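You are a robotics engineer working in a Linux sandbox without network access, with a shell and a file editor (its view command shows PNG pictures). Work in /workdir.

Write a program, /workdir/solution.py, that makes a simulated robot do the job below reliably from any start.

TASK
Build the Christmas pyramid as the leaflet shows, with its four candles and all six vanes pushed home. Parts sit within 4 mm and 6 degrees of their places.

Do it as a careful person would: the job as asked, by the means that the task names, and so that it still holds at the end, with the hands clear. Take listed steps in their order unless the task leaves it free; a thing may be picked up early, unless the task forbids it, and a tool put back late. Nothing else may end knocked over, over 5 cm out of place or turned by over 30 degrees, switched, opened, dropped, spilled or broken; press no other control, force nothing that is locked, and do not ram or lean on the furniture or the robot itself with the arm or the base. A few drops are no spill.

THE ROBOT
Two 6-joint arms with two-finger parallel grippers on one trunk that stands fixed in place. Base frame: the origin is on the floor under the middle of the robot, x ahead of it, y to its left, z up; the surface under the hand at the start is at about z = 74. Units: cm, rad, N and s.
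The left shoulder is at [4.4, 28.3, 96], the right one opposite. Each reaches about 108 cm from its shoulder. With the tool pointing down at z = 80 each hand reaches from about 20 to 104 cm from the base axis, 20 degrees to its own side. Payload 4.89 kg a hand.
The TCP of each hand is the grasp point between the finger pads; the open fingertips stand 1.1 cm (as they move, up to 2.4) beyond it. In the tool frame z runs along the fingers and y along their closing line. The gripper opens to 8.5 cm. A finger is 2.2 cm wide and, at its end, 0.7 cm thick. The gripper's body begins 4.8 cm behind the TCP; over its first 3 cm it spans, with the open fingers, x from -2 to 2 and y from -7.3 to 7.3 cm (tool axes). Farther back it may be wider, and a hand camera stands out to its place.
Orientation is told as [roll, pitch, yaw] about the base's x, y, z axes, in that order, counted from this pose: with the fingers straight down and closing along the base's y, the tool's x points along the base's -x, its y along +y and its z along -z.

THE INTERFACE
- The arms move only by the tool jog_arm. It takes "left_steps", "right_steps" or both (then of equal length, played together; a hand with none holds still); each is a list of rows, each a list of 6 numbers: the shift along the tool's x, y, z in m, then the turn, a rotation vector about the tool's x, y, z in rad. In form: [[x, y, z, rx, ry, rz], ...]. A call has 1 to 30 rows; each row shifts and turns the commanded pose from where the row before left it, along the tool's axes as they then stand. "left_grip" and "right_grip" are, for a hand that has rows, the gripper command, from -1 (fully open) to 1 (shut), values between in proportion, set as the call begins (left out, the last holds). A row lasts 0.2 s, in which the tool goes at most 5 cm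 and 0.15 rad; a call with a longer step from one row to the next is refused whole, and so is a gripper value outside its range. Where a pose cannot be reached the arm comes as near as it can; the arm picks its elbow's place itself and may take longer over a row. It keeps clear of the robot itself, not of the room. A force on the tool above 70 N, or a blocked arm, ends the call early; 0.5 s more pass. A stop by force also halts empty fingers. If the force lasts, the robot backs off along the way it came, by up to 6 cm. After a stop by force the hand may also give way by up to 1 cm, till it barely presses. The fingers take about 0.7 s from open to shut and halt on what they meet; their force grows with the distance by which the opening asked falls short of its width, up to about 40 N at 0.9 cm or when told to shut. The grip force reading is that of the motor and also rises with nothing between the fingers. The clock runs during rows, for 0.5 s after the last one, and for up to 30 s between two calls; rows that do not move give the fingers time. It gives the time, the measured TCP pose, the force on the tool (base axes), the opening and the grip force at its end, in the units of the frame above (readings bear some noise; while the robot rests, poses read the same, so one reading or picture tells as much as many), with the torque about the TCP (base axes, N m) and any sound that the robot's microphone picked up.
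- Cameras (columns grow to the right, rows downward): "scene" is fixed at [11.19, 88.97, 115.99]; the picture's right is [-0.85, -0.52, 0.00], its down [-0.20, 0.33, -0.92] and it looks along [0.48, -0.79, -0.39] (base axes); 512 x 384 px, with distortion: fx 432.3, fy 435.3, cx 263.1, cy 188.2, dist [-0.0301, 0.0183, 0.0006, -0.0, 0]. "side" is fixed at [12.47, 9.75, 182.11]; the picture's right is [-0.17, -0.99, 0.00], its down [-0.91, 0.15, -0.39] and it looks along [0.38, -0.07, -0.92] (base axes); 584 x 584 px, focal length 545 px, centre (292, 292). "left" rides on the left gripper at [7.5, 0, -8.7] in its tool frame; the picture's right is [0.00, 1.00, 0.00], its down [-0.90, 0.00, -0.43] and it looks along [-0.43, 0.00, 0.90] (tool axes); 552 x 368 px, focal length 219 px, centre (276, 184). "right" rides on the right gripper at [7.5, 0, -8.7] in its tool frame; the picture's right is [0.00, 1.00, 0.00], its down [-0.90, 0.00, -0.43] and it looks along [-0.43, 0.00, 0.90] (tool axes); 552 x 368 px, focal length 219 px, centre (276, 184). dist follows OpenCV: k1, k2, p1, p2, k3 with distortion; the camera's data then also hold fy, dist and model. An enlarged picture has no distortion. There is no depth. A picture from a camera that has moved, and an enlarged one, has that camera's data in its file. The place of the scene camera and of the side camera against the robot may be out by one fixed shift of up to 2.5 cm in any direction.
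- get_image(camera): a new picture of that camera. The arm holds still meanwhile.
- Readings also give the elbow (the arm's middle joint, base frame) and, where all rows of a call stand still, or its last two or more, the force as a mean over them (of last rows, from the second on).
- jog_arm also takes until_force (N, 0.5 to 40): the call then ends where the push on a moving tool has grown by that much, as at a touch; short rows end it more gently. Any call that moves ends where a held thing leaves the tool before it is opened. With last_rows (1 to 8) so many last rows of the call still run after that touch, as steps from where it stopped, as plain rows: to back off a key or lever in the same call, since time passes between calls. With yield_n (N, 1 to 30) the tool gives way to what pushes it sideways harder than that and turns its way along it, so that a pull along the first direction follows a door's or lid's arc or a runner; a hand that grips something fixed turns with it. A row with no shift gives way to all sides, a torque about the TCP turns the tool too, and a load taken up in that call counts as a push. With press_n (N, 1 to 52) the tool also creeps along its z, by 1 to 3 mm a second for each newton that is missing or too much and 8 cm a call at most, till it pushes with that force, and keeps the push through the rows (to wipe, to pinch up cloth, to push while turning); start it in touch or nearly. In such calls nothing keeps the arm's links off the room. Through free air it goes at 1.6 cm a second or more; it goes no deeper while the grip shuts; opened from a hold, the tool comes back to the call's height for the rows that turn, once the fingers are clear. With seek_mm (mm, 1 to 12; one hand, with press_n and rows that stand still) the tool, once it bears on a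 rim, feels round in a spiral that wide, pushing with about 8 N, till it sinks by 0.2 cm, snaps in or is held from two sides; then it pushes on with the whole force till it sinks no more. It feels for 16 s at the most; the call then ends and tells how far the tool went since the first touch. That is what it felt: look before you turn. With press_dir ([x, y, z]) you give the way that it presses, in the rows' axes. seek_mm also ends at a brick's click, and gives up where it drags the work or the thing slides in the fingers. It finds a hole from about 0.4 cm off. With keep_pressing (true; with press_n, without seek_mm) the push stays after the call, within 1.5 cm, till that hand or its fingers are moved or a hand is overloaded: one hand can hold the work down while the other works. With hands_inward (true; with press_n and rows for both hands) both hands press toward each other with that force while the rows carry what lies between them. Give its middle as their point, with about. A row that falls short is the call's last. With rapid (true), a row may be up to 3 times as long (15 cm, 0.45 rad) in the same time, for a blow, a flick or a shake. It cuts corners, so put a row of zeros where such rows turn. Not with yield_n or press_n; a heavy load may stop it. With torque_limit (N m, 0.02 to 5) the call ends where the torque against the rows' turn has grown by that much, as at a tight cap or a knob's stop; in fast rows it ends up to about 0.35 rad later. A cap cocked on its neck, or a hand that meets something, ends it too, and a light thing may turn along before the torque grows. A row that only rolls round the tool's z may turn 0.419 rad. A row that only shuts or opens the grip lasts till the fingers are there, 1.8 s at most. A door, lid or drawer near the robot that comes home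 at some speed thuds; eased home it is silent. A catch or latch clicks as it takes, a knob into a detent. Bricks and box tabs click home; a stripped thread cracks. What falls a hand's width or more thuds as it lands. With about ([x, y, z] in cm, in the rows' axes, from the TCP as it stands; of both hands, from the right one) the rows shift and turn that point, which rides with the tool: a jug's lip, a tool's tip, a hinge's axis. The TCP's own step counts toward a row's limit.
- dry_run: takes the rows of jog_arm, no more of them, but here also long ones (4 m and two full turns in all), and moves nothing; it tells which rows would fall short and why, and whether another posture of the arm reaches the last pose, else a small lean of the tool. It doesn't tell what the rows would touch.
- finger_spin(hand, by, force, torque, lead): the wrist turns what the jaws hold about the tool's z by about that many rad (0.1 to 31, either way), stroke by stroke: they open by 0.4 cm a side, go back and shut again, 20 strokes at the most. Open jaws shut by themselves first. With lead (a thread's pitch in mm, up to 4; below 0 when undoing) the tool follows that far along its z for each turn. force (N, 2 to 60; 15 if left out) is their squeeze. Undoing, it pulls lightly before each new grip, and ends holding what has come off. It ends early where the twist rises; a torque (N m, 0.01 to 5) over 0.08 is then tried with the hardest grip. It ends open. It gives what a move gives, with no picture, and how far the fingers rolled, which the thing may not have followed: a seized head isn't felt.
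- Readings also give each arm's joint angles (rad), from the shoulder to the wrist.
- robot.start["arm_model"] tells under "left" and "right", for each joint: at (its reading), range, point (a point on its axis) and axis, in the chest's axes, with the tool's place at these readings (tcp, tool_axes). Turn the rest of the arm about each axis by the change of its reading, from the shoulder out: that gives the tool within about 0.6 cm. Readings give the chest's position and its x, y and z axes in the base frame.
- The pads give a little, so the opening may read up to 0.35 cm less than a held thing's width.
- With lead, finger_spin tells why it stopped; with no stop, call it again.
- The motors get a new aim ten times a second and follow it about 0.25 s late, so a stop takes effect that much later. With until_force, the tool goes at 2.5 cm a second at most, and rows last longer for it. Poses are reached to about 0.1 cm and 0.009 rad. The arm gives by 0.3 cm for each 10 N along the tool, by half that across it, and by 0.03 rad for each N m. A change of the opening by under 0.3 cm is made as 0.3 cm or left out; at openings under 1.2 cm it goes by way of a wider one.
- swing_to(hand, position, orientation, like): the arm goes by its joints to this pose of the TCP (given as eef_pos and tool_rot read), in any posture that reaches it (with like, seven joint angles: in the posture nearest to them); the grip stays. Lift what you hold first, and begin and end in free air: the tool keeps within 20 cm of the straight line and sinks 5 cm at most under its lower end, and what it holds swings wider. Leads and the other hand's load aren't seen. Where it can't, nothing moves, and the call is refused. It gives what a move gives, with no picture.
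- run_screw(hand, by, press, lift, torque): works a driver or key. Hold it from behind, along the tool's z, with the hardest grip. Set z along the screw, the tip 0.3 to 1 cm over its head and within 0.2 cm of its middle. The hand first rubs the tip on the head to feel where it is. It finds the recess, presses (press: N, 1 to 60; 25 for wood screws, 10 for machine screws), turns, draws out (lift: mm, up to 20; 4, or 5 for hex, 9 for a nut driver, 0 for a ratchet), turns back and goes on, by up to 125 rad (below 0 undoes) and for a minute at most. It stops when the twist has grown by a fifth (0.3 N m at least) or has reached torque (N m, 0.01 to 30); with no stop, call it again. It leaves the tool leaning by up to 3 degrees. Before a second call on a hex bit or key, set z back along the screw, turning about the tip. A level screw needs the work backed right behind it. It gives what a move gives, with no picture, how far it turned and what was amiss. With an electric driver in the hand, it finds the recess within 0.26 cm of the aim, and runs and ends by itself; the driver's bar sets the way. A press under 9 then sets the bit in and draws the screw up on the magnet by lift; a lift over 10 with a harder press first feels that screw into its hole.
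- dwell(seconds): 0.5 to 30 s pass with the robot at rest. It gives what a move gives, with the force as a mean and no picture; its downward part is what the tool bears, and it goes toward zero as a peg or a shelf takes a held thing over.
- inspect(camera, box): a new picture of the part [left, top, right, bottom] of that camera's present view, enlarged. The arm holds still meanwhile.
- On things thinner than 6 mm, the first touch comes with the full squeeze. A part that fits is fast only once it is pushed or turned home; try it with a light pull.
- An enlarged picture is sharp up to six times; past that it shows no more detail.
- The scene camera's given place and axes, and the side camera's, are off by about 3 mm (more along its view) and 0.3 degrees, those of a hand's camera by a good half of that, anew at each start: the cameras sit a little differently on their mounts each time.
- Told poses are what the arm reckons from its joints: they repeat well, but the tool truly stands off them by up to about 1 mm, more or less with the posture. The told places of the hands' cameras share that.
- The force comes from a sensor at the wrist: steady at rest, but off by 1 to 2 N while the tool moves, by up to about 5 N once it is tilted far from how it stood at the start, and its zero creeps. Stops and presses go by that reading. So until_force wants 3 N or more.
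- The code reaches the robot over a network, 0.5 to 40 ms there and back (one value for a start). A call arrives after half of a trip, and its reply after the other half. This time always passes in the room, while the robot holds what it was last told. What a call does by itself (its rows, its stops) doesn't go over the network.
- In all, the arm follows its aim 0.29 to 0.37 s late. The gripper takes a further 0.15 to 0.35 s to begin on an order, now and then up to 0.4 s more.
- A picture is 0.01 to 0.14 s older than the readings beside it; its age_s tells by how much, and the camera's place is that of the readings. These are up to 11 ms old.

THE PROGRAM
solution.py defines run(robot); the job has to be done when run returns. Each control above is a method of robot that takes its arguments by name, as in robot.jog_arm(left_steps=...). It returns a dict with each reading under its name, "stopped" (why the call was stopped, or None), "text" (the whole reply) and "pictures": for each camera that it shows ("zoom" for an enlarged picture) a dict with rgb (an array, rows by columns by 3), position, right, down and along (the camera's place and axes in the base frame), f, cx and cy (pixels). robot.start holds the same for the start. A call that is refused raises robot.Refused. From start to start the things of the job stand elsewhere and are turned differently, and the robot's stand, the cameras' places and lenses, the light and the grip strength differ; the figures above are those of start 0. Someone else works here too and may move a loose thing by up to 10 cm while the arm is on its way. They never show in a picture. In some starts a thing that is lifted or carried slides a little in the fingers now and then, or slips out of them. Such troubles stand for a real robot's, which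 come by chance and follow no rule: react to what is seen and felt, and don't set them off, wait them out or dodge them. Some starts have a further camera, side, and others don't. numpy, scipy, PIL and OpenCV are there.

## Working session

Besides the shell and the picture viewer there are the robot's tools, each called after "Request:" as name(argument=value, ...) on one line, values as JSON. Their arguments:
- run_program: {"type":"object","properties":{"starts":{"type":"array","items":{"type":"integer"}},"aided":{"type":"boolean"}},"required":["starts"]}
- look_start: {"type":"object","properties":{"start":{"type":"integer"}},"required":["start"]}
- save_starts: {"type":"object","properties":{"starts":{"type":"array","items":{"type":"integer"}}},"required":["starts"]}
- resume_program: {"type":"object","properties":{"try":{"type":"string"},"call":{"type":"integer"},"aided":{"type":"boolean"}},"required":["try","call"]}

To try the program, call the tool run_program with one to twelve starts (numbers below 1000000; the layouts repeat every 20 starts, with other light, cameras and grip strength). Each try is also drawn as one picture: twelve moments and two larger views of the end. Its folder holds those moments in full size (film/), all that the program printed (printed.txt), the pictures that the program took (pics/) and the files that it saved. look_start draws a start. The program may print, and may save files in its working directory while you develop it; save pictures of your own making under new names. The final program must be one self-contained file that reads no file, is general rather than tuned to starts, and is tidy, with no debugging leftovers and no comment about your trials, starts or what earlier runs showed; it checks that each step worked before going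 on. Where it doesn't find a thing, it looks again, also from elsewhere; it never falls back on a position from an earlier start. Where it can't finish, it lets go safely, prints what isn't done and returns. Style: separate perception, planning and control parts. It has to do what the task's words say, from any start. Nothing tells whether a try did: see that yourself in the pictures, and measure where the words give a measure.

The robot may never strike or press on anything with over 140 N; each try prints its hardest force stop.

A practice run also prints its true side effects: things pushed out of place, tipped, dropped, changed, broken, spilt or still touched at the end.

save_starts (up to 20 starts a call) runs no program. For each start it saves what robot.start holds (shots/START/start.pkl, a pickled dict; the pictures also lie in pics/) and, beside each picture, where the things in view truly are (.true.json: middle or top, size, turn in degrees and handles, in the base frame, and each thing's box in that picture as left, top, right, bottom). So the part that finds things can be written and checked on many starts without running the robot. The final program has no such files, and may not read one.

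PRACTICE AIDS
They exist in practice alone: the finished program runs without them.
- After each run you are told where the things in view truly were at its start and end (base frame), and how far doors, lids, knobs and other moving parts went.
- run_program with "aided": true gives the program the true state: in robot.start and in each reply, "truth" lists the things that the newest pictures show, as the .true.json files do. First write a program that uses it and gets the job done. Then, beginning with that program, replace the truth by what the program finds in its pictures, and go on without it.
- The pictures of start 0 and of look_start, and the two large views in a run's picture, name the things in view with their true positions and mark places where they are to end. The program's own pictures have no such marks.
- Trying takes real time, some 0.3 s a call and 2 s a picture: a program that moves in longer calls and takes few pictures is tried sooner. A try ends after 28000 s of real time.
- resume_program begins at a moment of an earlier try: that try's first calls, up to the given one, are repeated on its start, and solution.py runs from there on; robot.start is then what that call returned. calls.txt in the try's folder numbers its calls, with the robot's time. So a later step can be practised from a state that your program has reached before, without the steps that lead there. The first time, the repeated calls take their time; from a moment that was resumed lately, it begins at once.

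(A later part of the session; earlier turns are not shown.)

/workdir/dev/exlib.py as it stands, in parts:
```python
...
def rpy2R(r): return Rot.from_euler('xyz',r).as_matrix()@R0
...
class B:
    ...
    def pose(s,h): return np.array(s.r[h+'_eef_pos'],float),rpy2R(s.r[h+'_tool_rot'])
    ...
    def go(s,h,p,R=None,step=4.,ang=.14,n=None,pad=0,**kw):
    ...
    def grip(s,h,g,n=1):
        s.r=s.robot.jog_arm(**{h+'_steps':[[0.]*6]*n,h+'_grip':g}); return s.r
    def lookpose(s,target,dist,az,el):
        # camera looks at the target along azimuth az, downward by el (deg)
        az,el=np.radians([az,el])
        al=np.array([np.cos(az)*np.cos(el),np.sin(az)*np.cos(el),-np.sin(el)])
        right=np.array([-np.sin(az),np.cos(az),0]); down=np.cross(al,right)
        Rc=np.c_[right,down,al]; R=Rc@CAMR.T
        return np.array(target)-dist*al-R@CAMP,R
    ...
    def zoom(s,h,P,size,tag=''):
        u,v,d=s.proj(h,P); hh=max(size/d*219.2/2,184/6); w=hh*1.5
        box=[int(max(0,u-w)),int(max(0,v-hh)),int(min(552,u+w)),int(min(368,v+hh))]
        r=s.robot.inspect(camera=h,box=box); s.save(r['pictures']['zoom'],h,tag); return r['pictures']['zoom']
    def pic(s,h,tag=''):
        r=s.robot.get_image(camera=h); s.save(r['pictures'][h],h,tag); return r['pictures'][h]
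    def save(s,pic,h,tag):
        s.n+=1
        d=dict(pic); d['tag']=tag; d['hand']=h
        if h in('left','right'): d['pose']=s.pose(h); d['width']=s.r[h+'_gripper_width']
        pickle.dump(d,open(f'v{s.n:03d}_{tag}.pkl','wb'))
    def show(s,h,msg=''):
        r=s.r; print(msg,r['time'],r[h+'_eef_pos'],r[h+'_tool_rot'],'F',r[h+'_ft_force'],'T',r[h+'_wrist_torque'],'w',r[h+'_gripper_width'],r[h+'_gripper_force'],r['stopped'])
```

Request:
run_program(starts=[0])

```text
start 0: the program ran to its end; ended at 50 s after 42 calls; force stops 0; side effects: none; picture: runs/003_start0/film.png
truly, at the start (base frame, cm): pyramid base middle [47.8, -2.6, 75.7], turned -86.0 degrees; pyramid turntable middle [66.8, 38.4, 82.2], turned 115.0 degrees; turned pillar middle [60.8, 22.9, 81.3], turned -179.0 degrees; turned pillar middle [61.0, 16.4, 81.3], turned -179.0 degrees; thin candle middle [47.5, 34.6, 78.3], turned -179.0 degrees; thin candle middle [47.7, 28.4, 78.3], turned -179.0 degrees; thin candle middle [47.8, 22.2, 78.3], turned -179.0 degrees; thin candle middle [48.0, 16.0, 78.3], turned -179.0 degrees; cross beam middle [43.1, 47.1, 74.6], turned 3.0 degrees; rotor hub middle [37.4, -30.7, 77.5], turned 148.0 degrees; rotor vane middle [44.9, -26.4, 78.0], turned 104.0 degrees; rotor vane middle [51.9, -24.6, 78.0], turned 104.0 degrees; rotor vane middle [58.9, -22.9, 78.0], turned 104.0 degrees; rotor vane middle [47.8, -38.0, 78.0], turned -76.0 degrees; rotor vane middle [54.8, -36.3, 78.0], turned -76.0 degrees; rotor vane middle [61.8, -34.6, 78.0], turned -76.0 degrees
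truly, at the end (base frame, cm): pyramid base middle [47.8, -2.6, 75.7], turned -86.0 degrees; pyramid turntable middle [66.8, 38.4, 82.2], turned 115.0 degrees; turned pillar middle [60.8, 22.9, 81.3], turned -179.0 degrees; turned pillar middle [61.0, 16.4, 81.3], turned -179.0 degrees; thin candle middle [47.5, 34.6, 78.3], turned -179.0 degrees; thin candle middle [47.7, 28.4, 78.3], turned -179.0 degrees; thin candle middle [47.8, 22.2, 78.3], turned -179.0 degrees; thin candle middle [48.0, 16.0, 78.3], turned -179.0 degrees; cross beam middle [43.1, 47.1, 74.6], turned 3.0 degrees; rotor hub middle [37.4, -30.7, 77.5], turned 148.0 degrees; rotor vane middle [44.9, -26.4, 78.0], turned 104.0 degrees; rotor vane middle [51.9, -24.6, 78.0], turned 104.0 degrees; rotor vane middle [58.9, -22.9, 78.0], turned 104.0 degrees; rotor vane middle [47.8, -38.0, 78.0], turned -76.0 degrees; rotor vane middle [54.8, -36.3, 78.0], turned -76.0 degrees; rotor vane middle [61.8, -34.6, 78.0], turned -76.0 degrees
/workdir/runs/003_start0
 3.2 [44.22, -2.59, 91.25] [0.0, 0.003, 0.0] F [0.1, 0.1, 0.2] T [0.01, -0.01, 0.01] w 8.52 0.0 None
 4.6 [50.87, -2.59, 91.46] [0.0, 0.448, 0.0] F [0.2, -0.5, -1.1] T [0.08, 0.11, -0.06] w 8.52 0.1 None
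 7.6 [47.87, -6.21, 91.26] [-0.004, 0.007, 1.571] F [0.3, 0.2, 0.1] T [-0.01, 0.03, 0.0] w 8.52 0.2 None
 10.2 [51.27, -3.18, 91.3] [0.004, 0.002, 2.972] F [0.0, -0.4, -0.1] T [0.06, -0.01, 0.0] w 8.52 0.1 None
 13.7 [43.03, -10.84, 88.4] [0.003, -0.442, 1.037] F [0.7, 1.0, 0.8] T [-0.18, 0.11, 0.0] w 8.52 0.0 None
off right [-0.11  0.03 -0.24] 0.01
 18.3 [36.7, -30.67, 85.73] [0.01, 0.009, 0.0] F [0.2, 0.7, 0.4] T [-0.11, 0.04, 0.01] w 8.52 0.1 None
 19.7 [40.55, -30.74, 85.49] [-0.003, 0.441, 0.0] F [-0.2, -0.8, -0.9] T [0.12, 0.06, -0.04] w 8.52 0.1 None
 21.9 [35.03, -28.3, 85.33] [0.002, -0.342, -0.789] F [0.4, 0.0, 1.6] T [0.09, 0.08, 0.01] w 8.52 0.2 None
 23.7 [37.31, -27.28, 85.17] [-0.002, -0.344, -1.571] F [-0.8, -0.7, 0.3] T [0.13, -0.13, 0.06] w 8.52 0.1 None
 27.1 [50.92, -24.71, 87.39] [0.0, 0.009, 0.242] F [-0.1, 0.4, 0.3] T [-0.06, -0.02, 0.02] w 8.52 0.1 None
 28.5 [54.82, -23.8, 86.92] [-0.004, 0.445, 0.244] F [0.2, -0.6, -0.4] T [0.1, 0.07, -0.05] w 8.52 0.0 None
 30.3 [47.94, -25.72, 86.48] [0.007, -0.347, 0.245] F [0.5, 0.8, 0.8] T [-0.09, 0.08, -0.02] w 8.52 0.1 None
 33.3 [50.83, -20.48, 86.44] [-0.002, -0.351, -1.33] F [-1.2, -0.5, 0.6] T [0.14, -0.18, 0.08] w 8.52 0.0 None
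 34.5 [51.76, -23.65, 87.3] [0.002, 0.014, -1.321] F [-0.2, 0.0, 0.3] T [0.0, -0.03, 0.0] w 8.52 0.0 None
29.956835746765137
 37.6 [43.02, 50.15, 89.6] [-0.002, 0.447, 1.576] F [0.6, 0.5, 0.4] T [-0.02, 0.03, 0.02] w 8.52 0.1 None
 39.2 [43.06, 41.03, 88.52] [0.002, -0.171, 1.569] F [-1.0, -0.1, 0.8] T [0.0, -0.11, -0.03] w 8.52 0.1 None
 42.2 [60.15, 38.29, 96.92] [0.0, -0.164, -0.005] F [-0.4, 0.5, 0.4] T [-0.08, -0.07, -0.01] w 8.52 0.1 None
 44.6 [63.04, 46.71, 95.68] [0.0, -0.342, -1.131] F [0.4, 0.3, 0.6] T [-0.01, 0.0, 0.0] w 8.52 0.1 None
 46.9 [65.59, 40.81, 98.2] [0.003, 0.093, -1.135] F [-0.8, -0.3, 0.0] T [0.04, -0.11, -0.01] w 8.52 0.1 None
43.69758343696594
```

```bash
cd /workdir; cat > dev/mont.py <<'EOF'
import sys,glob,pickle,numpy as np
from PIL import Image, ImageDraw
# mont.py out cols scale files...
out,cols,sc=sys.argv[1],int(sys.argv[2]),float(sys.argv[3])
fs=sys.argv[4:]
ims=[]
for f in fs:
    im=Image.fromarray(pickle.load(open(f,'rb'))['rgb']) if f.endswith('pkl') else Image.open(f).convert('RGB')
    im=im.resize((int(im.width*sc),int(im.height*sc)),Image.LANCZOS); ImageDraw.Draw(im).text((3,3),f.split('/')[-1],fill=(255,255,0)); ims.append(im)
w=max(i.width for i in ims);h=max(i.height for i in ims)
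M=Image.new('RGB',(w*cols,h*((len(ims)+cols-1)//cols)))
for k,i in enumerate(ims): M.paste(i,((k%cols)*w,(k//cols)*h))
M.save(out)
EOF
ls runs/003_start0; python3 dev/mont.py tmp/a.png 3 1 runs/003_start0/v00*.pkl;  python3 dev/mont.py tmp/b.png 3 1 runs/003_start0/v01*.pkl runs/003_start0/v02*.pkl
```

```text
calls.txt
film
film.png
pics
printed.txt
solution.py
v001_base.pkl
v002_base.pkl
v003_base.pkl
v004_base.pkl
v005_base.pkl
v006_hub.pkl
v007_hub.pkl
v008_hub.pkl
v009_hub.pkl
v010_vane.pkl
v011_vane.pkl
v012_vane.pkl
v013_vane.pkl
v014_vane.pkl
v015_beam.pkl
v016_beam.pkl
v017_tt.pkl
v018_tt.pkl
v019_tt.pkl
v020_pillar.pkl
v021_candle.pkl
```

View /workdir/tmp/a.png

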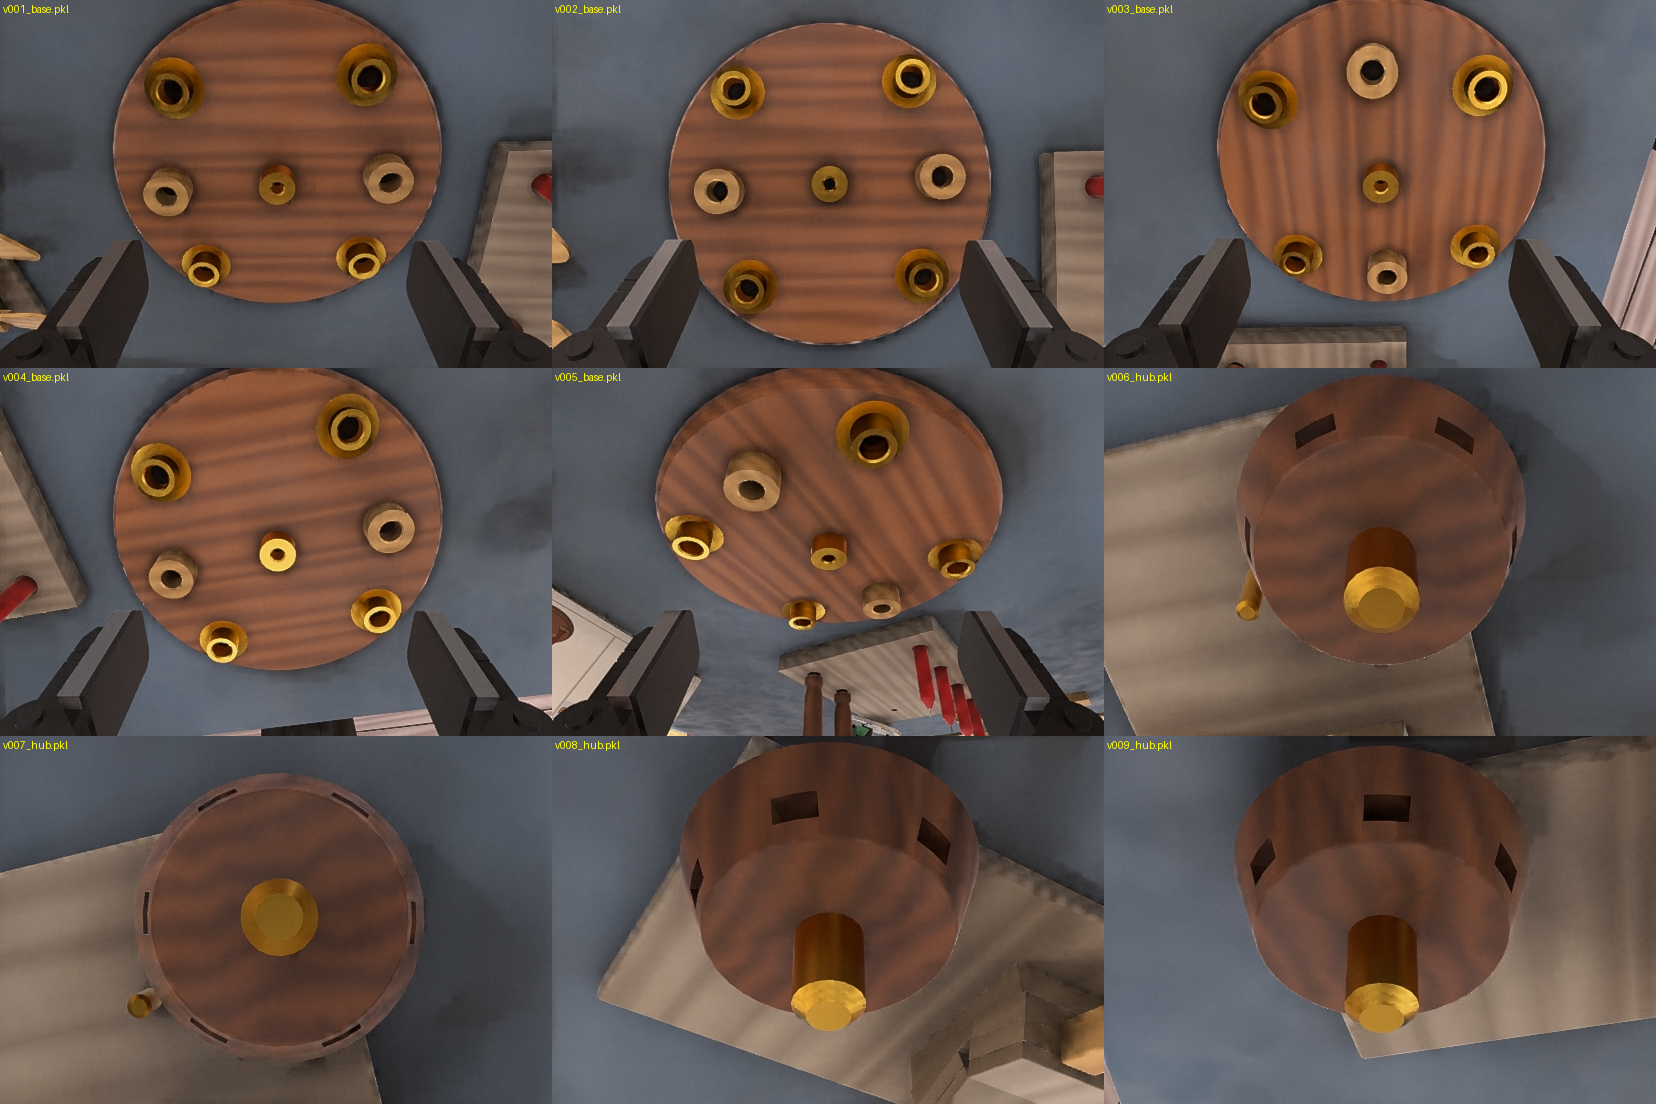

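View /workdir/tmp/b.png

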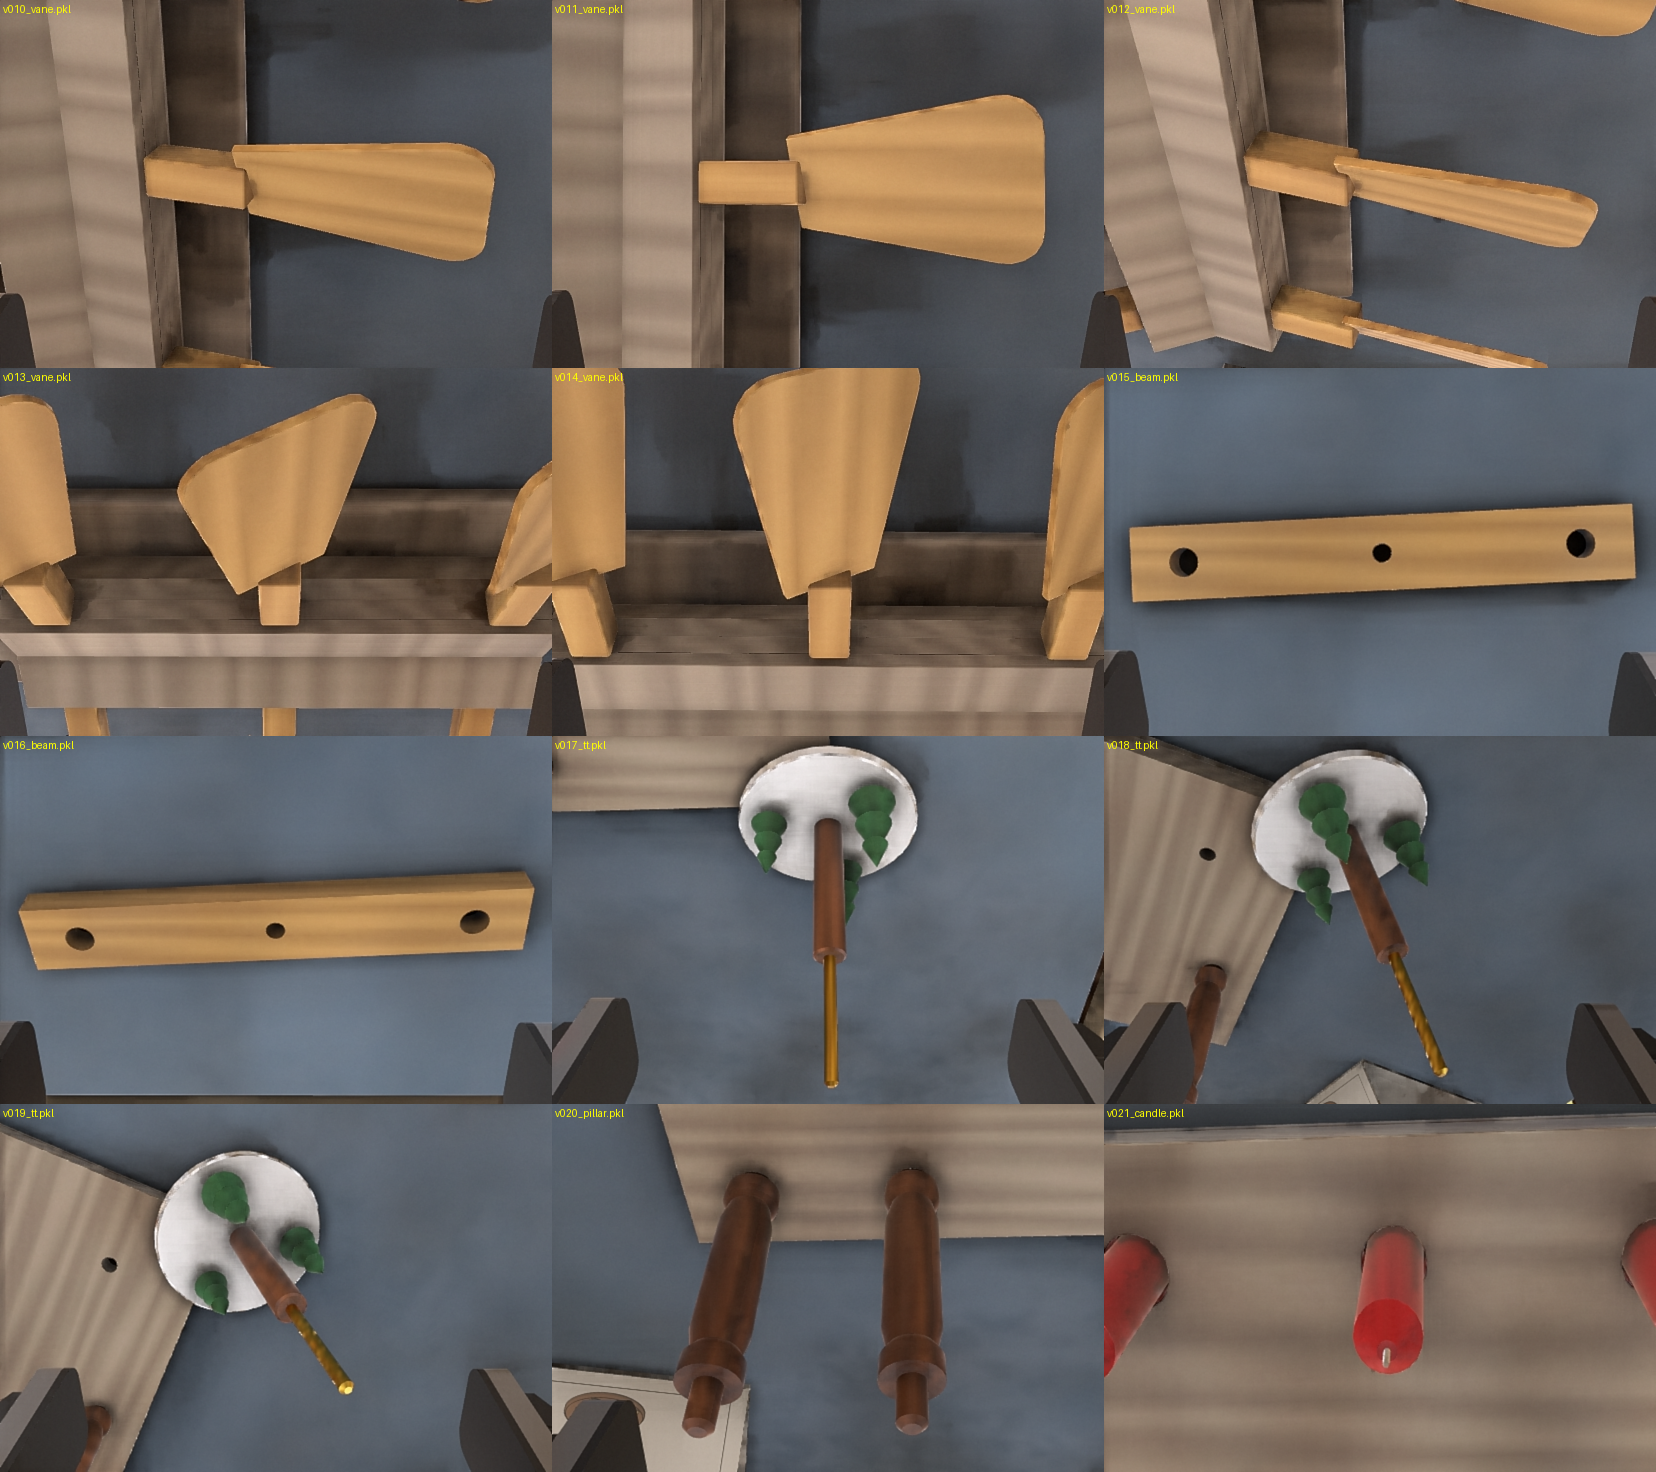

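```bash
cd /workdir; cat > dev/ex2.py <<'EOF'
def G(w): return float(np.clip(1-2*w/8.5,-1,1))
def run(robot):
    b=B(robot); t=time.time()
    D=lambda yaw,pitch=0: rpy2R([0,np.radians(pitch),np.radians(yaw)])
    S=np.array([47.,8,100])
    def pickshow(tag,p,R,centre_dz,size,w=4):
        p=np.array(p,float)
        b.go('left',[p[0],p[1],100],R,grip=G(w)); b.go('left',p-3*R[:,2],R); b.go('left',p,R,step=1.5); b.show('left','at '+tag)
        b.grip('left',1,1); b.show('left','gripped')
        b.zoom('left',p+R[:,2]*3,10,tag+'_own')
        b.go('left',p+[0,0,3],R,step=.5); b.show('left','lifted')
        b.go('left',[p[0],p[1],100],R)
        b.go('left',S,D(90)); b.grip('left',1,2); b.show('left','shown')
        b.zoom('left',S+[0,0,centre_dz],size*.7,tag+'_own')
        c=S+[0,0,centre_dz]
        b.zoom('right',c,size,tag); b.zoom('right',c-[0,0,size*.3],size*.4,tag); b.zoom('right',c+[0,0,size*.3],size*.4,tag)
        b.go('left',[p[0],p[1],100],R); b.go('left',p+[0,0,3],R); b.go('left',p,R,step=.5,until_force=8); b.show('left','back')
        b.grip('left',G(w)); b.go('left',[p[0],p[1],100],R)
    b.go('right',*b.lookpose(S+[0,0,-4],26,90,10)); b.show('right')
    b.go('left',S,D(90)); 
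    for w in (8.5,5,2.5,0):
        b.grip('left',G(w)); b.show('left',f'w {w}'); b.zoom('right',S+[0,0,4],16,f'fing{w}')
    b.pic('left','closed')
    b.go('left',S,D(0)); b.zoom('right',S+[0,0,7],24,f'fingside')
    pickshow('pillar',[60.8,22.9,85.5],D(0),-4.2,15)
    pickshow('candle',[47.7,28.4,81.5],D(90),-3.2,9)
    print(time.time()-t)
EOF
cat dev/exlib.py dev/ex2.py > solution.py
```

```text
(no output)
```

Request:
run_program(starts=[0])

```text
start 0: the program ran to its end; ended at 57 s after 49 calls; force stops 0; side effects: none; picture: runs/004_start0/film.png
truly, at the start (base frame, cm): pyramid base middle [47.8, -2.6, 75.7], turned -86.0 degrees; pyramid turntable middle [66.8, 38.4, 82.2], turned 115.0 degrees; turned pillar middle [60.8, 22.9, 81.3], turned -179.0 degrees; turned pillar middle [61.0, 16.4, 81.3], turned -179.0 degrees; thin candle middle [47.5, 34.6, 78.3], turned -179.0 degrees; thin candle middle [47.7, 28.4, 78.3], turned -179.0 degrees; thin candle middle [47.8, 22.2, 78.3], turned -179.0 degrees; thin candle middle [48.0, 16.0, 78.3], turned -179.0 degrees; cross beam middle [43.1, 47.1, 74.6], turned 3.0 degrees; rotor hub middle [37.4, -30.7, 77.5], turned 148.0 degrees; rotor vane middle [44.9, -26.4, 78.0], turned 104.0 degrees; rotor vane middle [51.9, -24.6, 78.0], turned 104.0 degrees; rotor vane middle [58.9, -22.9, 78.0], turned 104.0 degrees; rotor vane middle [47.8, -38.0, 78.0], turned -76.0 degrees; rotor vane middle [54.8, -36.3, 78.0], turned -76.0 degrees; rotor vane middle [61.8, -34.6, 78.0], turned -76.0 degrees
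truly, at the end (base frame, cm): pyramid base middle [47.8, -2.6, 75.7], turned -86.0 degrees; pyramid turntable middle [66.8, 38.4, 82.2], turned 115.0 degrees; turned pillar middle [60.8, 22.9, 81.3], turned -178.0 degrees; turned pillar middle [61.0, 16.4, 81.3], turned -179.0 degrees; thin candle middle [47.5, 34.6, 78.3], turned -179.0 degrees; thin candle middle [47.7, 28.3, 78.3], turned -178.0 degrees; thin candle middle [47.8, 22.2, 78.3], turned -179.0 degrees; thin candle middle [48.0, 16.0, 78.3], turned -179.0 degrees; cross beam middle [43.1, 47.1, 74.6], turned 3.0 degrees; rotor hub middle [37.4, -30.7, 77.5], turned 148.0 degrees; rotor vane middle [44.9, -26.4, 78.0], turned 104.0 degrees; rotor vane middle [51.9, -24.6, 78.0], turned 104.0 degrees; rotor vane middle [58.9, -22.9, 78.0], turned 104.0 degrees; rotor vane middle [47.8, -38.0, 78.0], turned -76.0 degrees; rotor vane middle [54.8, -36.3, 78.0], turned -76.0 degrees; rotor vane middle [61.8, -34.6, 78.0], turned -76.0 degrees
 3.3 [47.01, -6.14, 101.67] [-0.005, -0.957, 1.572] F [1.0, 0.2, -0.4] T [0.03, 0.13, 0.09] w 8.52 0.0 None
w 8.5 7.1 [46.98, 8.01, 100.05] [0.004, 0.002, 1.569] F [-0.3, -0.2, 0.3] T [0.04, -0.04, 0.0] w 8.52 0.1 None
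w 5 8.5 [46.98, 8.01, 100.05] [0.004, 0.002, 1.569] F [-0.6, 0.0, 0.0] T [0.02, -0.08, 0.0] w 5.04 0.1 None
w 2.5 9.7 [46.98, 8.01, 100.05] [0.004, 0.002, 1.569] F [-0.4, -0.1, 0.4] T [0.03, -0.06, -0.01] w 2.52 0.1 None
w 0 11.1 [46.98, 8.01, 100.05] [0.004, 0.002, 1.569] F [-0.4, -0.5, -0.2] T [0.09, -0.05, 0.0] w 0.0 29.1 None
at pillar 18.3 [60.75, 22.94, 85.49] [0.002, -0.002, -0.004] F [-0.3, 0.0, 1.2] T [0.01, -0.07, 0.03] w 4.0 0.0 None
gripped 19.7 [60.75, 22.95, 85.5] [0.0, -0.002, -0.004] F [-0.1, 0.3, 1.4] T [-0.04, -0.07, 0.03] w 2.16 40.6 None
lifted 21.7 [60.82, 22.87, 88.51] [0.0, 0.0, -0.004] F [0.1, -0.3, -0.9] T [0.05, 0.01, 0.0] w 2.16 39.6 None
shown 26.9 [46.93, 8.02, 100.04] [-0.001, 0.005, 1.569] F [0.0, 0.2, 0.3] T [-0.02, -0.01, 0.01] w 2.16 39.6 None
back 33.4 [60.72, 22.95, 85.55] [-0.005, -0.004, 0.005] F [-0.1, -0.1, 0.6] T [0.01, -0.04, 0.01] w 2.16 39.9 None
at candle 41.8 [47.68, 28.48, 81.48] [0.003, -0.002, 1.566] F [0.0, 0.4, 0.4] T [-0.05, 0.0, 0.0] w 4.0 0.0 None
gripped 43.2 [47.68, 28.48, 81.48] [0.001, -0.002, 1.566] F [0.1, 0.2, 0.3] T [-0.02, -0.01, 0.0] w 1.4 39.2 None
lifted 45.2 [47.73, 28.39, 84.52] [0.001, -0.002, 1.574] F [-0.6, 0.2, 0.0] T [-0.02, -0.09, 0.0] w 1.4 40.0 None
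shown 49.4 [47.09, 7.97, 99.91] [-0.004, 0.003, 1.574] F [0.2, 0.4, 0.5] T [-0.05, 0.02, 0.0] w 1.4 39.7 None
off left [-0.09 -0.03  0.12] 0.004
back 54.5 [47.76, 28.37, 81.55] [0.003, -0.002, 1.566] F [-0.7, -0.1, 0.6] T [0.01, -0.09, 0.01] w 1.4 40.2 None
off left [-0.18  0.09  0.04] 0.008
58.55246710777283
```

```bash
cd /workdir; python3 dev/mont.py tmp/a.png 4 0.85 runs/004_start0/v0*.pkl
```

```text
(no output)
```

View /workdir/tmp/a.png

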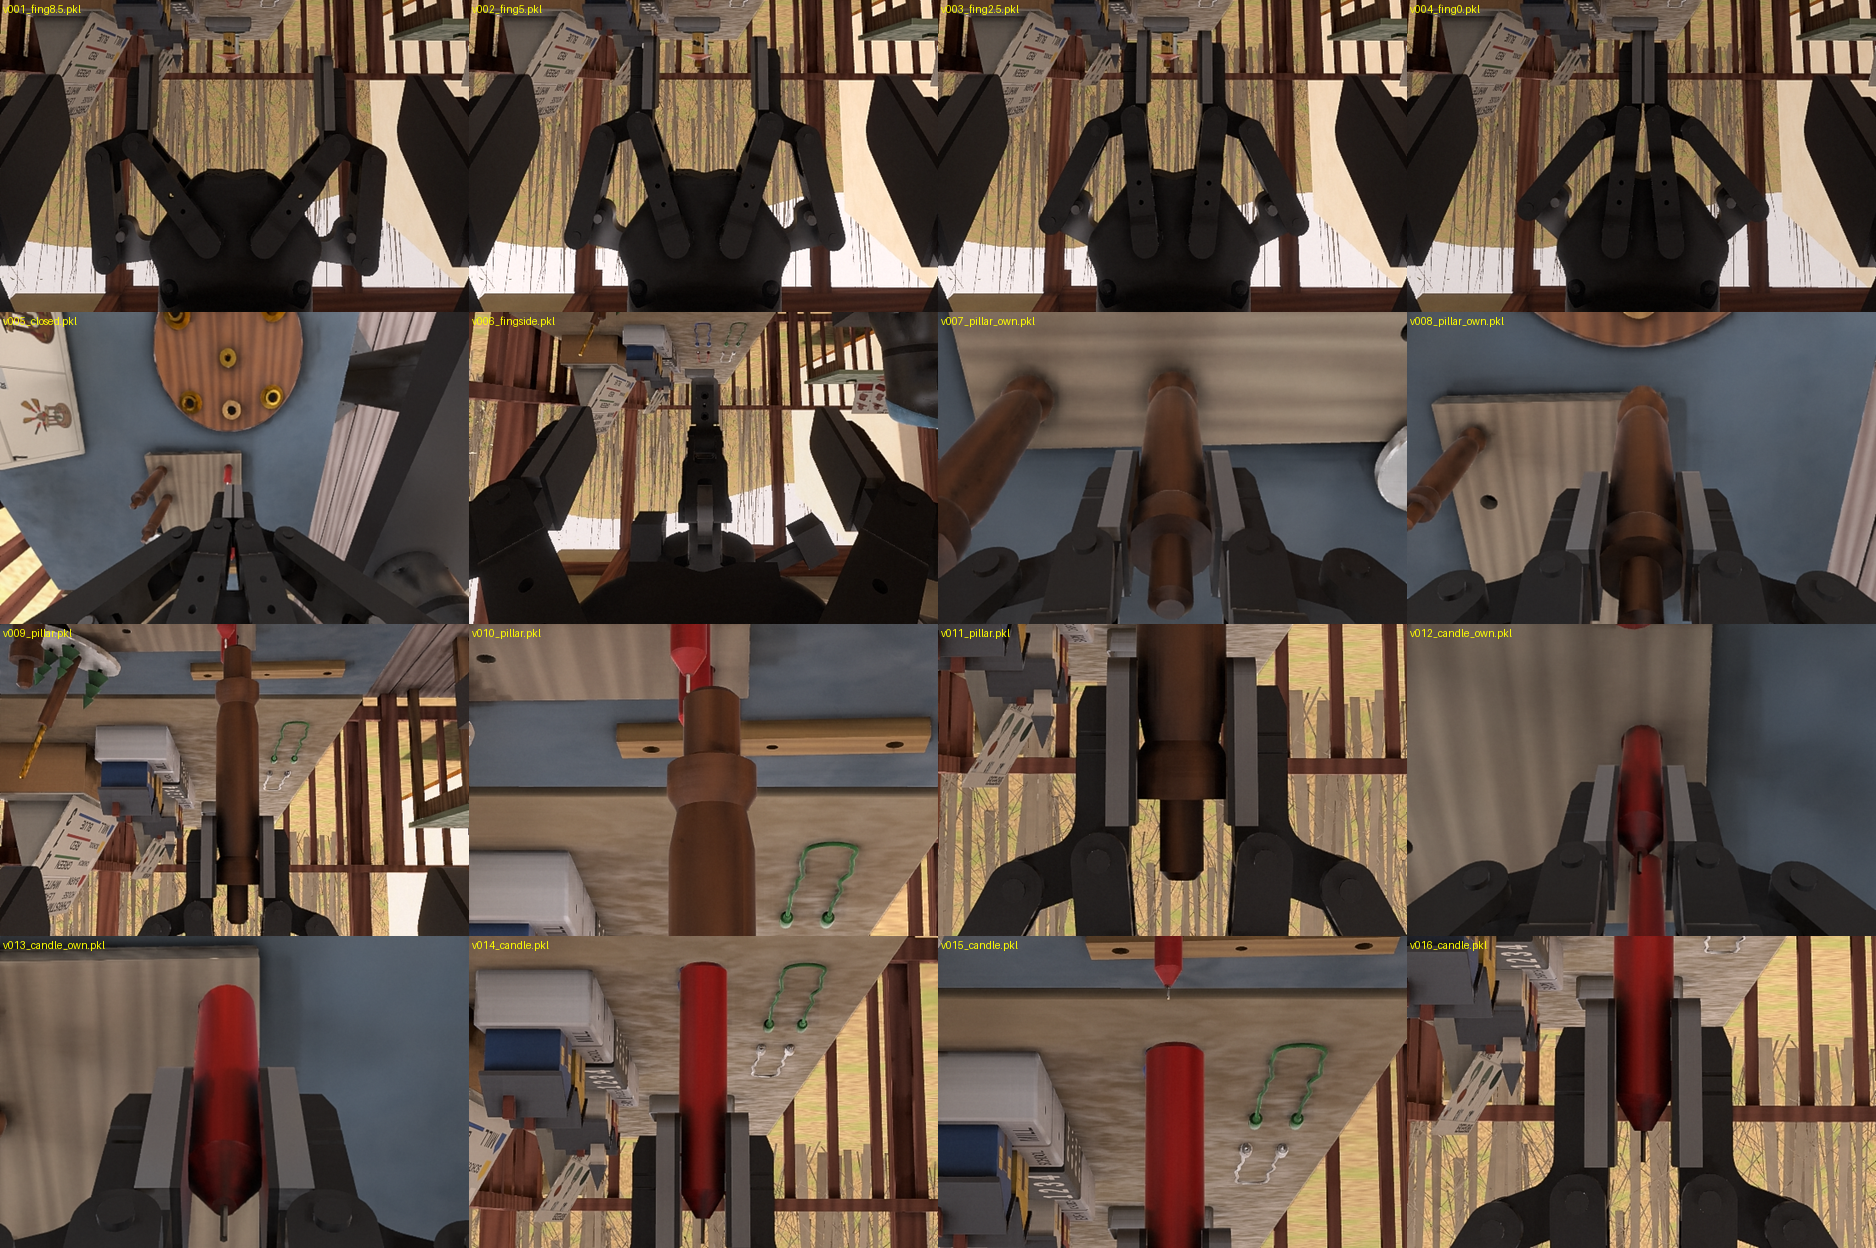

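```bash
cd /workdir; cat > dev/ex3.py <<'EOF'
def G(w): return float(np.clip(1-2*w/8.5,-1,1))
def run(robot):
    b=B(robot); t=time.time()
    D=lambda yaw,pitch=0: rpy2R([0,np.radians(pitch),np.radians(yaw)])
    # turntable by the left hand
    S=np.array([47.,10,104]); p=np.array([51.5,41,89.5]); R=D(0)
    b.go('right',*b.lookpose(S+[0,0,-8],28,90,5)); b.show('right')
    b.go('left',[p[0],p[1],100],R,grip=G(4)); b.go('left',p,R,step=2); b.grip('left',1); b.show('left','tt')
    b.zoom('left',p-[0,0,6],14,'tt_own')
    b.go('left',p+[0,0,3],R,step=.6); b.show('left','tt lifted');b.go('left',[p[0],p[1],104],R); b.go('left',S,D(0)); b.grip('left',1,2);b.show('left','tt lifted')
    b.zoom('left',S-[0,0,6],14,'tt_own')
    c=S+[0,0,-7]
    b.zoom('right',c,18,'tt'); b.zoom('right',c-[0,0,5],8,'tt')
    b.go('left',S+[0,0,5],D(90)); b.zoom('right',c,8,'tt')
    b.go('left',[p[0],p[1],104],R); b.go('left',p+[0,0,2],R); b.go('left',p,R,step=.5,until_force=5); b.grip('left',G(4)); b.go('left',[p[0],p[1],104],R)
    b.go('right',[45,-25,100],D(0))
    S=np.array([47.,-10,100])
    b.go('left',*b.lookpose(S+[0,0,-3],22,-90,0)); b.show('left')
    p=np.array([35.1,-39.6,80.4])
    b.go('right',[p[0],p[1],92],R,grip=G(4)); b.go('right',p,R,step=2); b.grip('right',1); b.show('right','hub')
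    b.zoom('right',p-[0,0,3],9,'hub_own')
    b.go('right',p+[0,0,4],R,step=.6); b.show('right','hub lifted');b.go('right',[p[0],p[1],100],R); b.go('right',S,D(0)); b.grip('right',1,2)
    b.zoom('left',S-[0,0,3],7,'hub')
    b.go('right',S+[0,0,3],D(-90,-50)); q,Q=b.pose('right'); b.zoom('left',q+4*Q[:,2],8,'hub_under')
    b.go('right',S+[0,0,3],D(-90,-85)); q,Q=b.pose('right'); b.zoom('left',q+4*Q[:,2],8,'hub_under')
    b.go('right',[p[0],p[1],95],R); b.go('right',p+[0,0,3],R); b.go('right',p,R,step=.5,until_force=5); b.show('right'); b.grip('right',G(3)); b.go('right',[p[0],p[1],92],R)
    # vane
    c=np.array([41.7,-33,78.]); az=np.radians(95); e=np.radians(15)
    ax=np.array([np.cos(az)*np.cos(e),np.sin(az)*np.cos(e),np.sin(e)])
    R=D(-85,-15); print(R,ax)
    p=c-2.3*ax-1.2*R[:,2]
    b.go('right',p-8*R[:,2],R); b.zoom('right',c,9,'vane_pre'); b.go('right',p,R,step=1.5,until_force=8); b.show('right','vane at'); b.zoom('right',c,9,'vane_own')
    b.grip('right',1); b.show('right','vane');b.zoom('right',c,9,'vane_own')
    for i in range(4):
        b.go('right',p+(i+1)*.7*ax,R,step=.35); b.show('right','pull')
    b.go('right',p+3*ax+[0,0,14],R); b.go('right',S,D(0)); b.grip('right',1,2)
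    b.zoom('right',S-[0,0,1],9,'vane_own')
    b.zoom('left',S+[-2,0,-1],9,'vane'); b.zoom('left',S+[2,0,-1],4,'vane')
    b.go('right',S,D(90)); b.zoom('left',S+[0,2,-1],5,'vane_end')
    b.go('right',S,D(-90,-80)); q,Q=b.pose('right'); b.zoom('left',q+1*Q[:,2]+2*Q[:,0],12,'vane_under');b.zoom('left',q+1*Q[:,2]-2*Q[:,0],5,'vane_under')
    print(time.time()-t)
EOF
cat dev/exlib.py dev/ex3.py > solution.py
```

```text
(no output)
```

Request:
run_program(starts=[2])

```text
start 2: the program ran to its end; ended at 89 s after 60 calls; force stops 0; side effects: py vane0 is still touched; picture: runs/005_start2/film.png
truly, at the start (base frame, cm): pyramid base middle [44.8, -7.1, 75.7], turned -78.0 degrees; pyramid turntable middle [51.5, 41.0, 82.4], turned 174.0 degrees; turned pillar middle [53.5, 18.5, 81.3], turned 180.0 degrees; turned pillar middle [53.5, 12.0, 81.3], turned 180.0 degrees; thin candle middle [40.5, 30.5, 78.3], turned -180.0 degrees; thin candle middle [40.5, 24.3, 78.3], turned -180.0 degrees; thin candle middle [40.5, 18.1, 78.3], turned -180.0 degrees; thin candle middle [40.5, 11.9, 78.3], turned -180.0 degrees; cross beam middle [32.0, 23.6, 74.6], turned -108.0 degrees; rotor hub middle [35.1, -39.6, 77.5], turned -175.0 degrees; rotor vane middle [41.7, -33.0, 78.0], turned 95.0 degrees; rotor vane middle [48.9, -32.3, 78.0], turned 95.0 degrees; rotor vane middle [56.0, -31.7, 78.0], turned 95.0 degrees; rotor vane middle [42.8, -44.9, 78.0], turned -85.0 degrees; rotor vane middle [50.0, -44.3, 78.0], turned -85.0 degrees; rotor vane middle [57.2, -43.6, 78.0], turned -85.0 degrees
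truly, at the end (base frame, cm): pyramid base middle [44.8, -7.1, 75.7], turned -78.0 degrees; pyramid turntable middle [51.5, 40.9, 82.4], turned 175.0 degrees; turned pillar middle [53.5, 18.5, 81.3], turned 180.0 degrees; turned pillar middle [53.5, 12.0, 81.3], turned 180.0 degrees; thin candle middle [40.5, 30.5, 78.3], turned -180.0 degrees; thin candle middle [40.5, 24.3, 78.3], turned -180.0 degrees; thin candle middle [40.5, 18.1, 78.3], turned -180.0 degrees; thin candle middle [40.5, 11.9, 78.3], turned -180.0 degrees; cross beam middle [32.0, 23.6, 74.6], turned -108.0 degrees; rotor hub middle [34.9, -38.5, 77.5], turned -177.0 degrees; rotor vane middle [48.4, -10.5, 98.7], turned 24.0 degrees; rotor vane middle [49.0, -31.8, 78.0], turned 93.0 degrees; rotor vane middle [56.2, -31.4, 78.0], turned 93.0 degrees; rotor vane middle [42.4, -44.1, 78.0], turned -87.0 degrees; rotor vane middle [49.6, -43.7, 78.0], turned -87.0 degrees; rotor vane middle [56.8, -43.4, 78.0], turned -87.0 degrees
 3.5 [46.98, -6.63, 100.56] [-0.007, -1.042, 1.576] F [-0.1, 1.1, -1.8] T [0.11, 0.04, -0.01] w 8.52 0.1 None
tt 9.7 [51.55, 41.0, 89.47] [0.007, 0.0, -0.003] F [-0.2, -0.2, 0.7] T [0.03, -0.03, 0.03] w 0.6 42.3 None
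tt lifted 11.7 [51.5, 41.07, 92.54] [-0.002, 0.0, -0.005] F [-0.1, 0.1, -0.6] T [-0.02, 0.0, 0.0] w 0.6 42.3 None
tt lifted 16.4 [46.94, 10.03, 103.96] [0.005, 0.005, -0.004] F [0.0, 0.4, -0.5] T [-0.05, 0.01, -0.02] w 0.6 41.6 None
 36.0 [47.02, 0.85, 99.99] [0.007, -1.122, -1.578] F [3.7, -2.2, -4.1] T [-0.42, 0.34, -0.48] w 4.0 0.0 None
hub 41.2 [35.07, -39.68, 80.46] [-0.002, 0.0, 0.0] F [-0.3, 1.4, 3.1] T [-0.1, 0.01, 0.02] w 1.48 44.2 None
hub lifted 43.3 [35.17, -39.61, 84.33] [-0.003, 0.0, 0.0] F [-0.8, 0.6, -1.1] T [-0.1, -0.1, 0.01] w 1.48 44.1 None
off right [-0.07 -0.04  0.28] 0.038
off right [ 0.01 -0.01 -0.03] 0.466
STOP stopped in row 7 (right hand): the force on the tool changed by as much as was asked; the commanded pose now lies on the row's line, as far along as the tool got
 60.1 [35.15, -39.58, 80.44] [-0.004, -0.003, 0.0] F [-0.9, 1.4, 0.0] T [-0.22, -0.06, 0.02] w 1.48 43.5 stopped in row 7 (right hand): the force on the tool changed by as much as was asked; the commanded pose now lies on the row's line, as far along as the tool got
[[-0.08418598  0.9961947   0.02255757]
 [ 0.96225019  0.08715574 -0.25783416]
 [-0.25881905  0.         -0.96592583]] [-0.08418598  0.96225019  0.25881905]
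vane at 69.7 [41.87, -34.8, 78.67] [0.003, -0.258, -1.484] F [-0.1, 3.2, 2.3] T [-0.13, -0.05, 0.06] w 3.04 0.3 None
vane 71.2 [41.79, -34.89, 78.64] [0.007, -0.258, -1.482] F [-1.8, 3.0, 3.7] T [-0.12, -0.07, 0.06] w 1.89 44.0 None
off right [ 0.11 -0.1  -0.06] 0.011
pull 72.4 [41.92, -34.33, 78.69] [-0.005, -0.267, -1.491] F [-1.3, -2.1, 0.9] T [-0.15, -0.1, -0.03] w 1.89 43.7 None
pull 73.7 [41.77, -33.47, 78.89] [0.002, -0.258, -1.48] F [2.1, 0.6, -1.3] T [-0.11, -0.08, 0.1] w 1.89 43.7 None
pull 74.8 [41.64, -32.93, 79.06] [0.0, -0.262, -1.482] F [0.1, -0.1, 0.0] T [-0.15, -0.13, 0.05] w 1.89 43.2 None
pull 76.2 [41.62, -32.17, 79.32] [-0.002, -0.26, -1.482] F [0.0, 0.2, -0.2] T [-0.04, -0.02, 0.02] w 1.89 43.4 None
off right [ 0.12 -0.14  0.05] 0.88
98.51735091209412
```

```bash
cd /workdir; python3 dev/mont.py tmp/a.png 4 0.85 runs/005_start2/v0*.pkl
```

```text
(no output)
```

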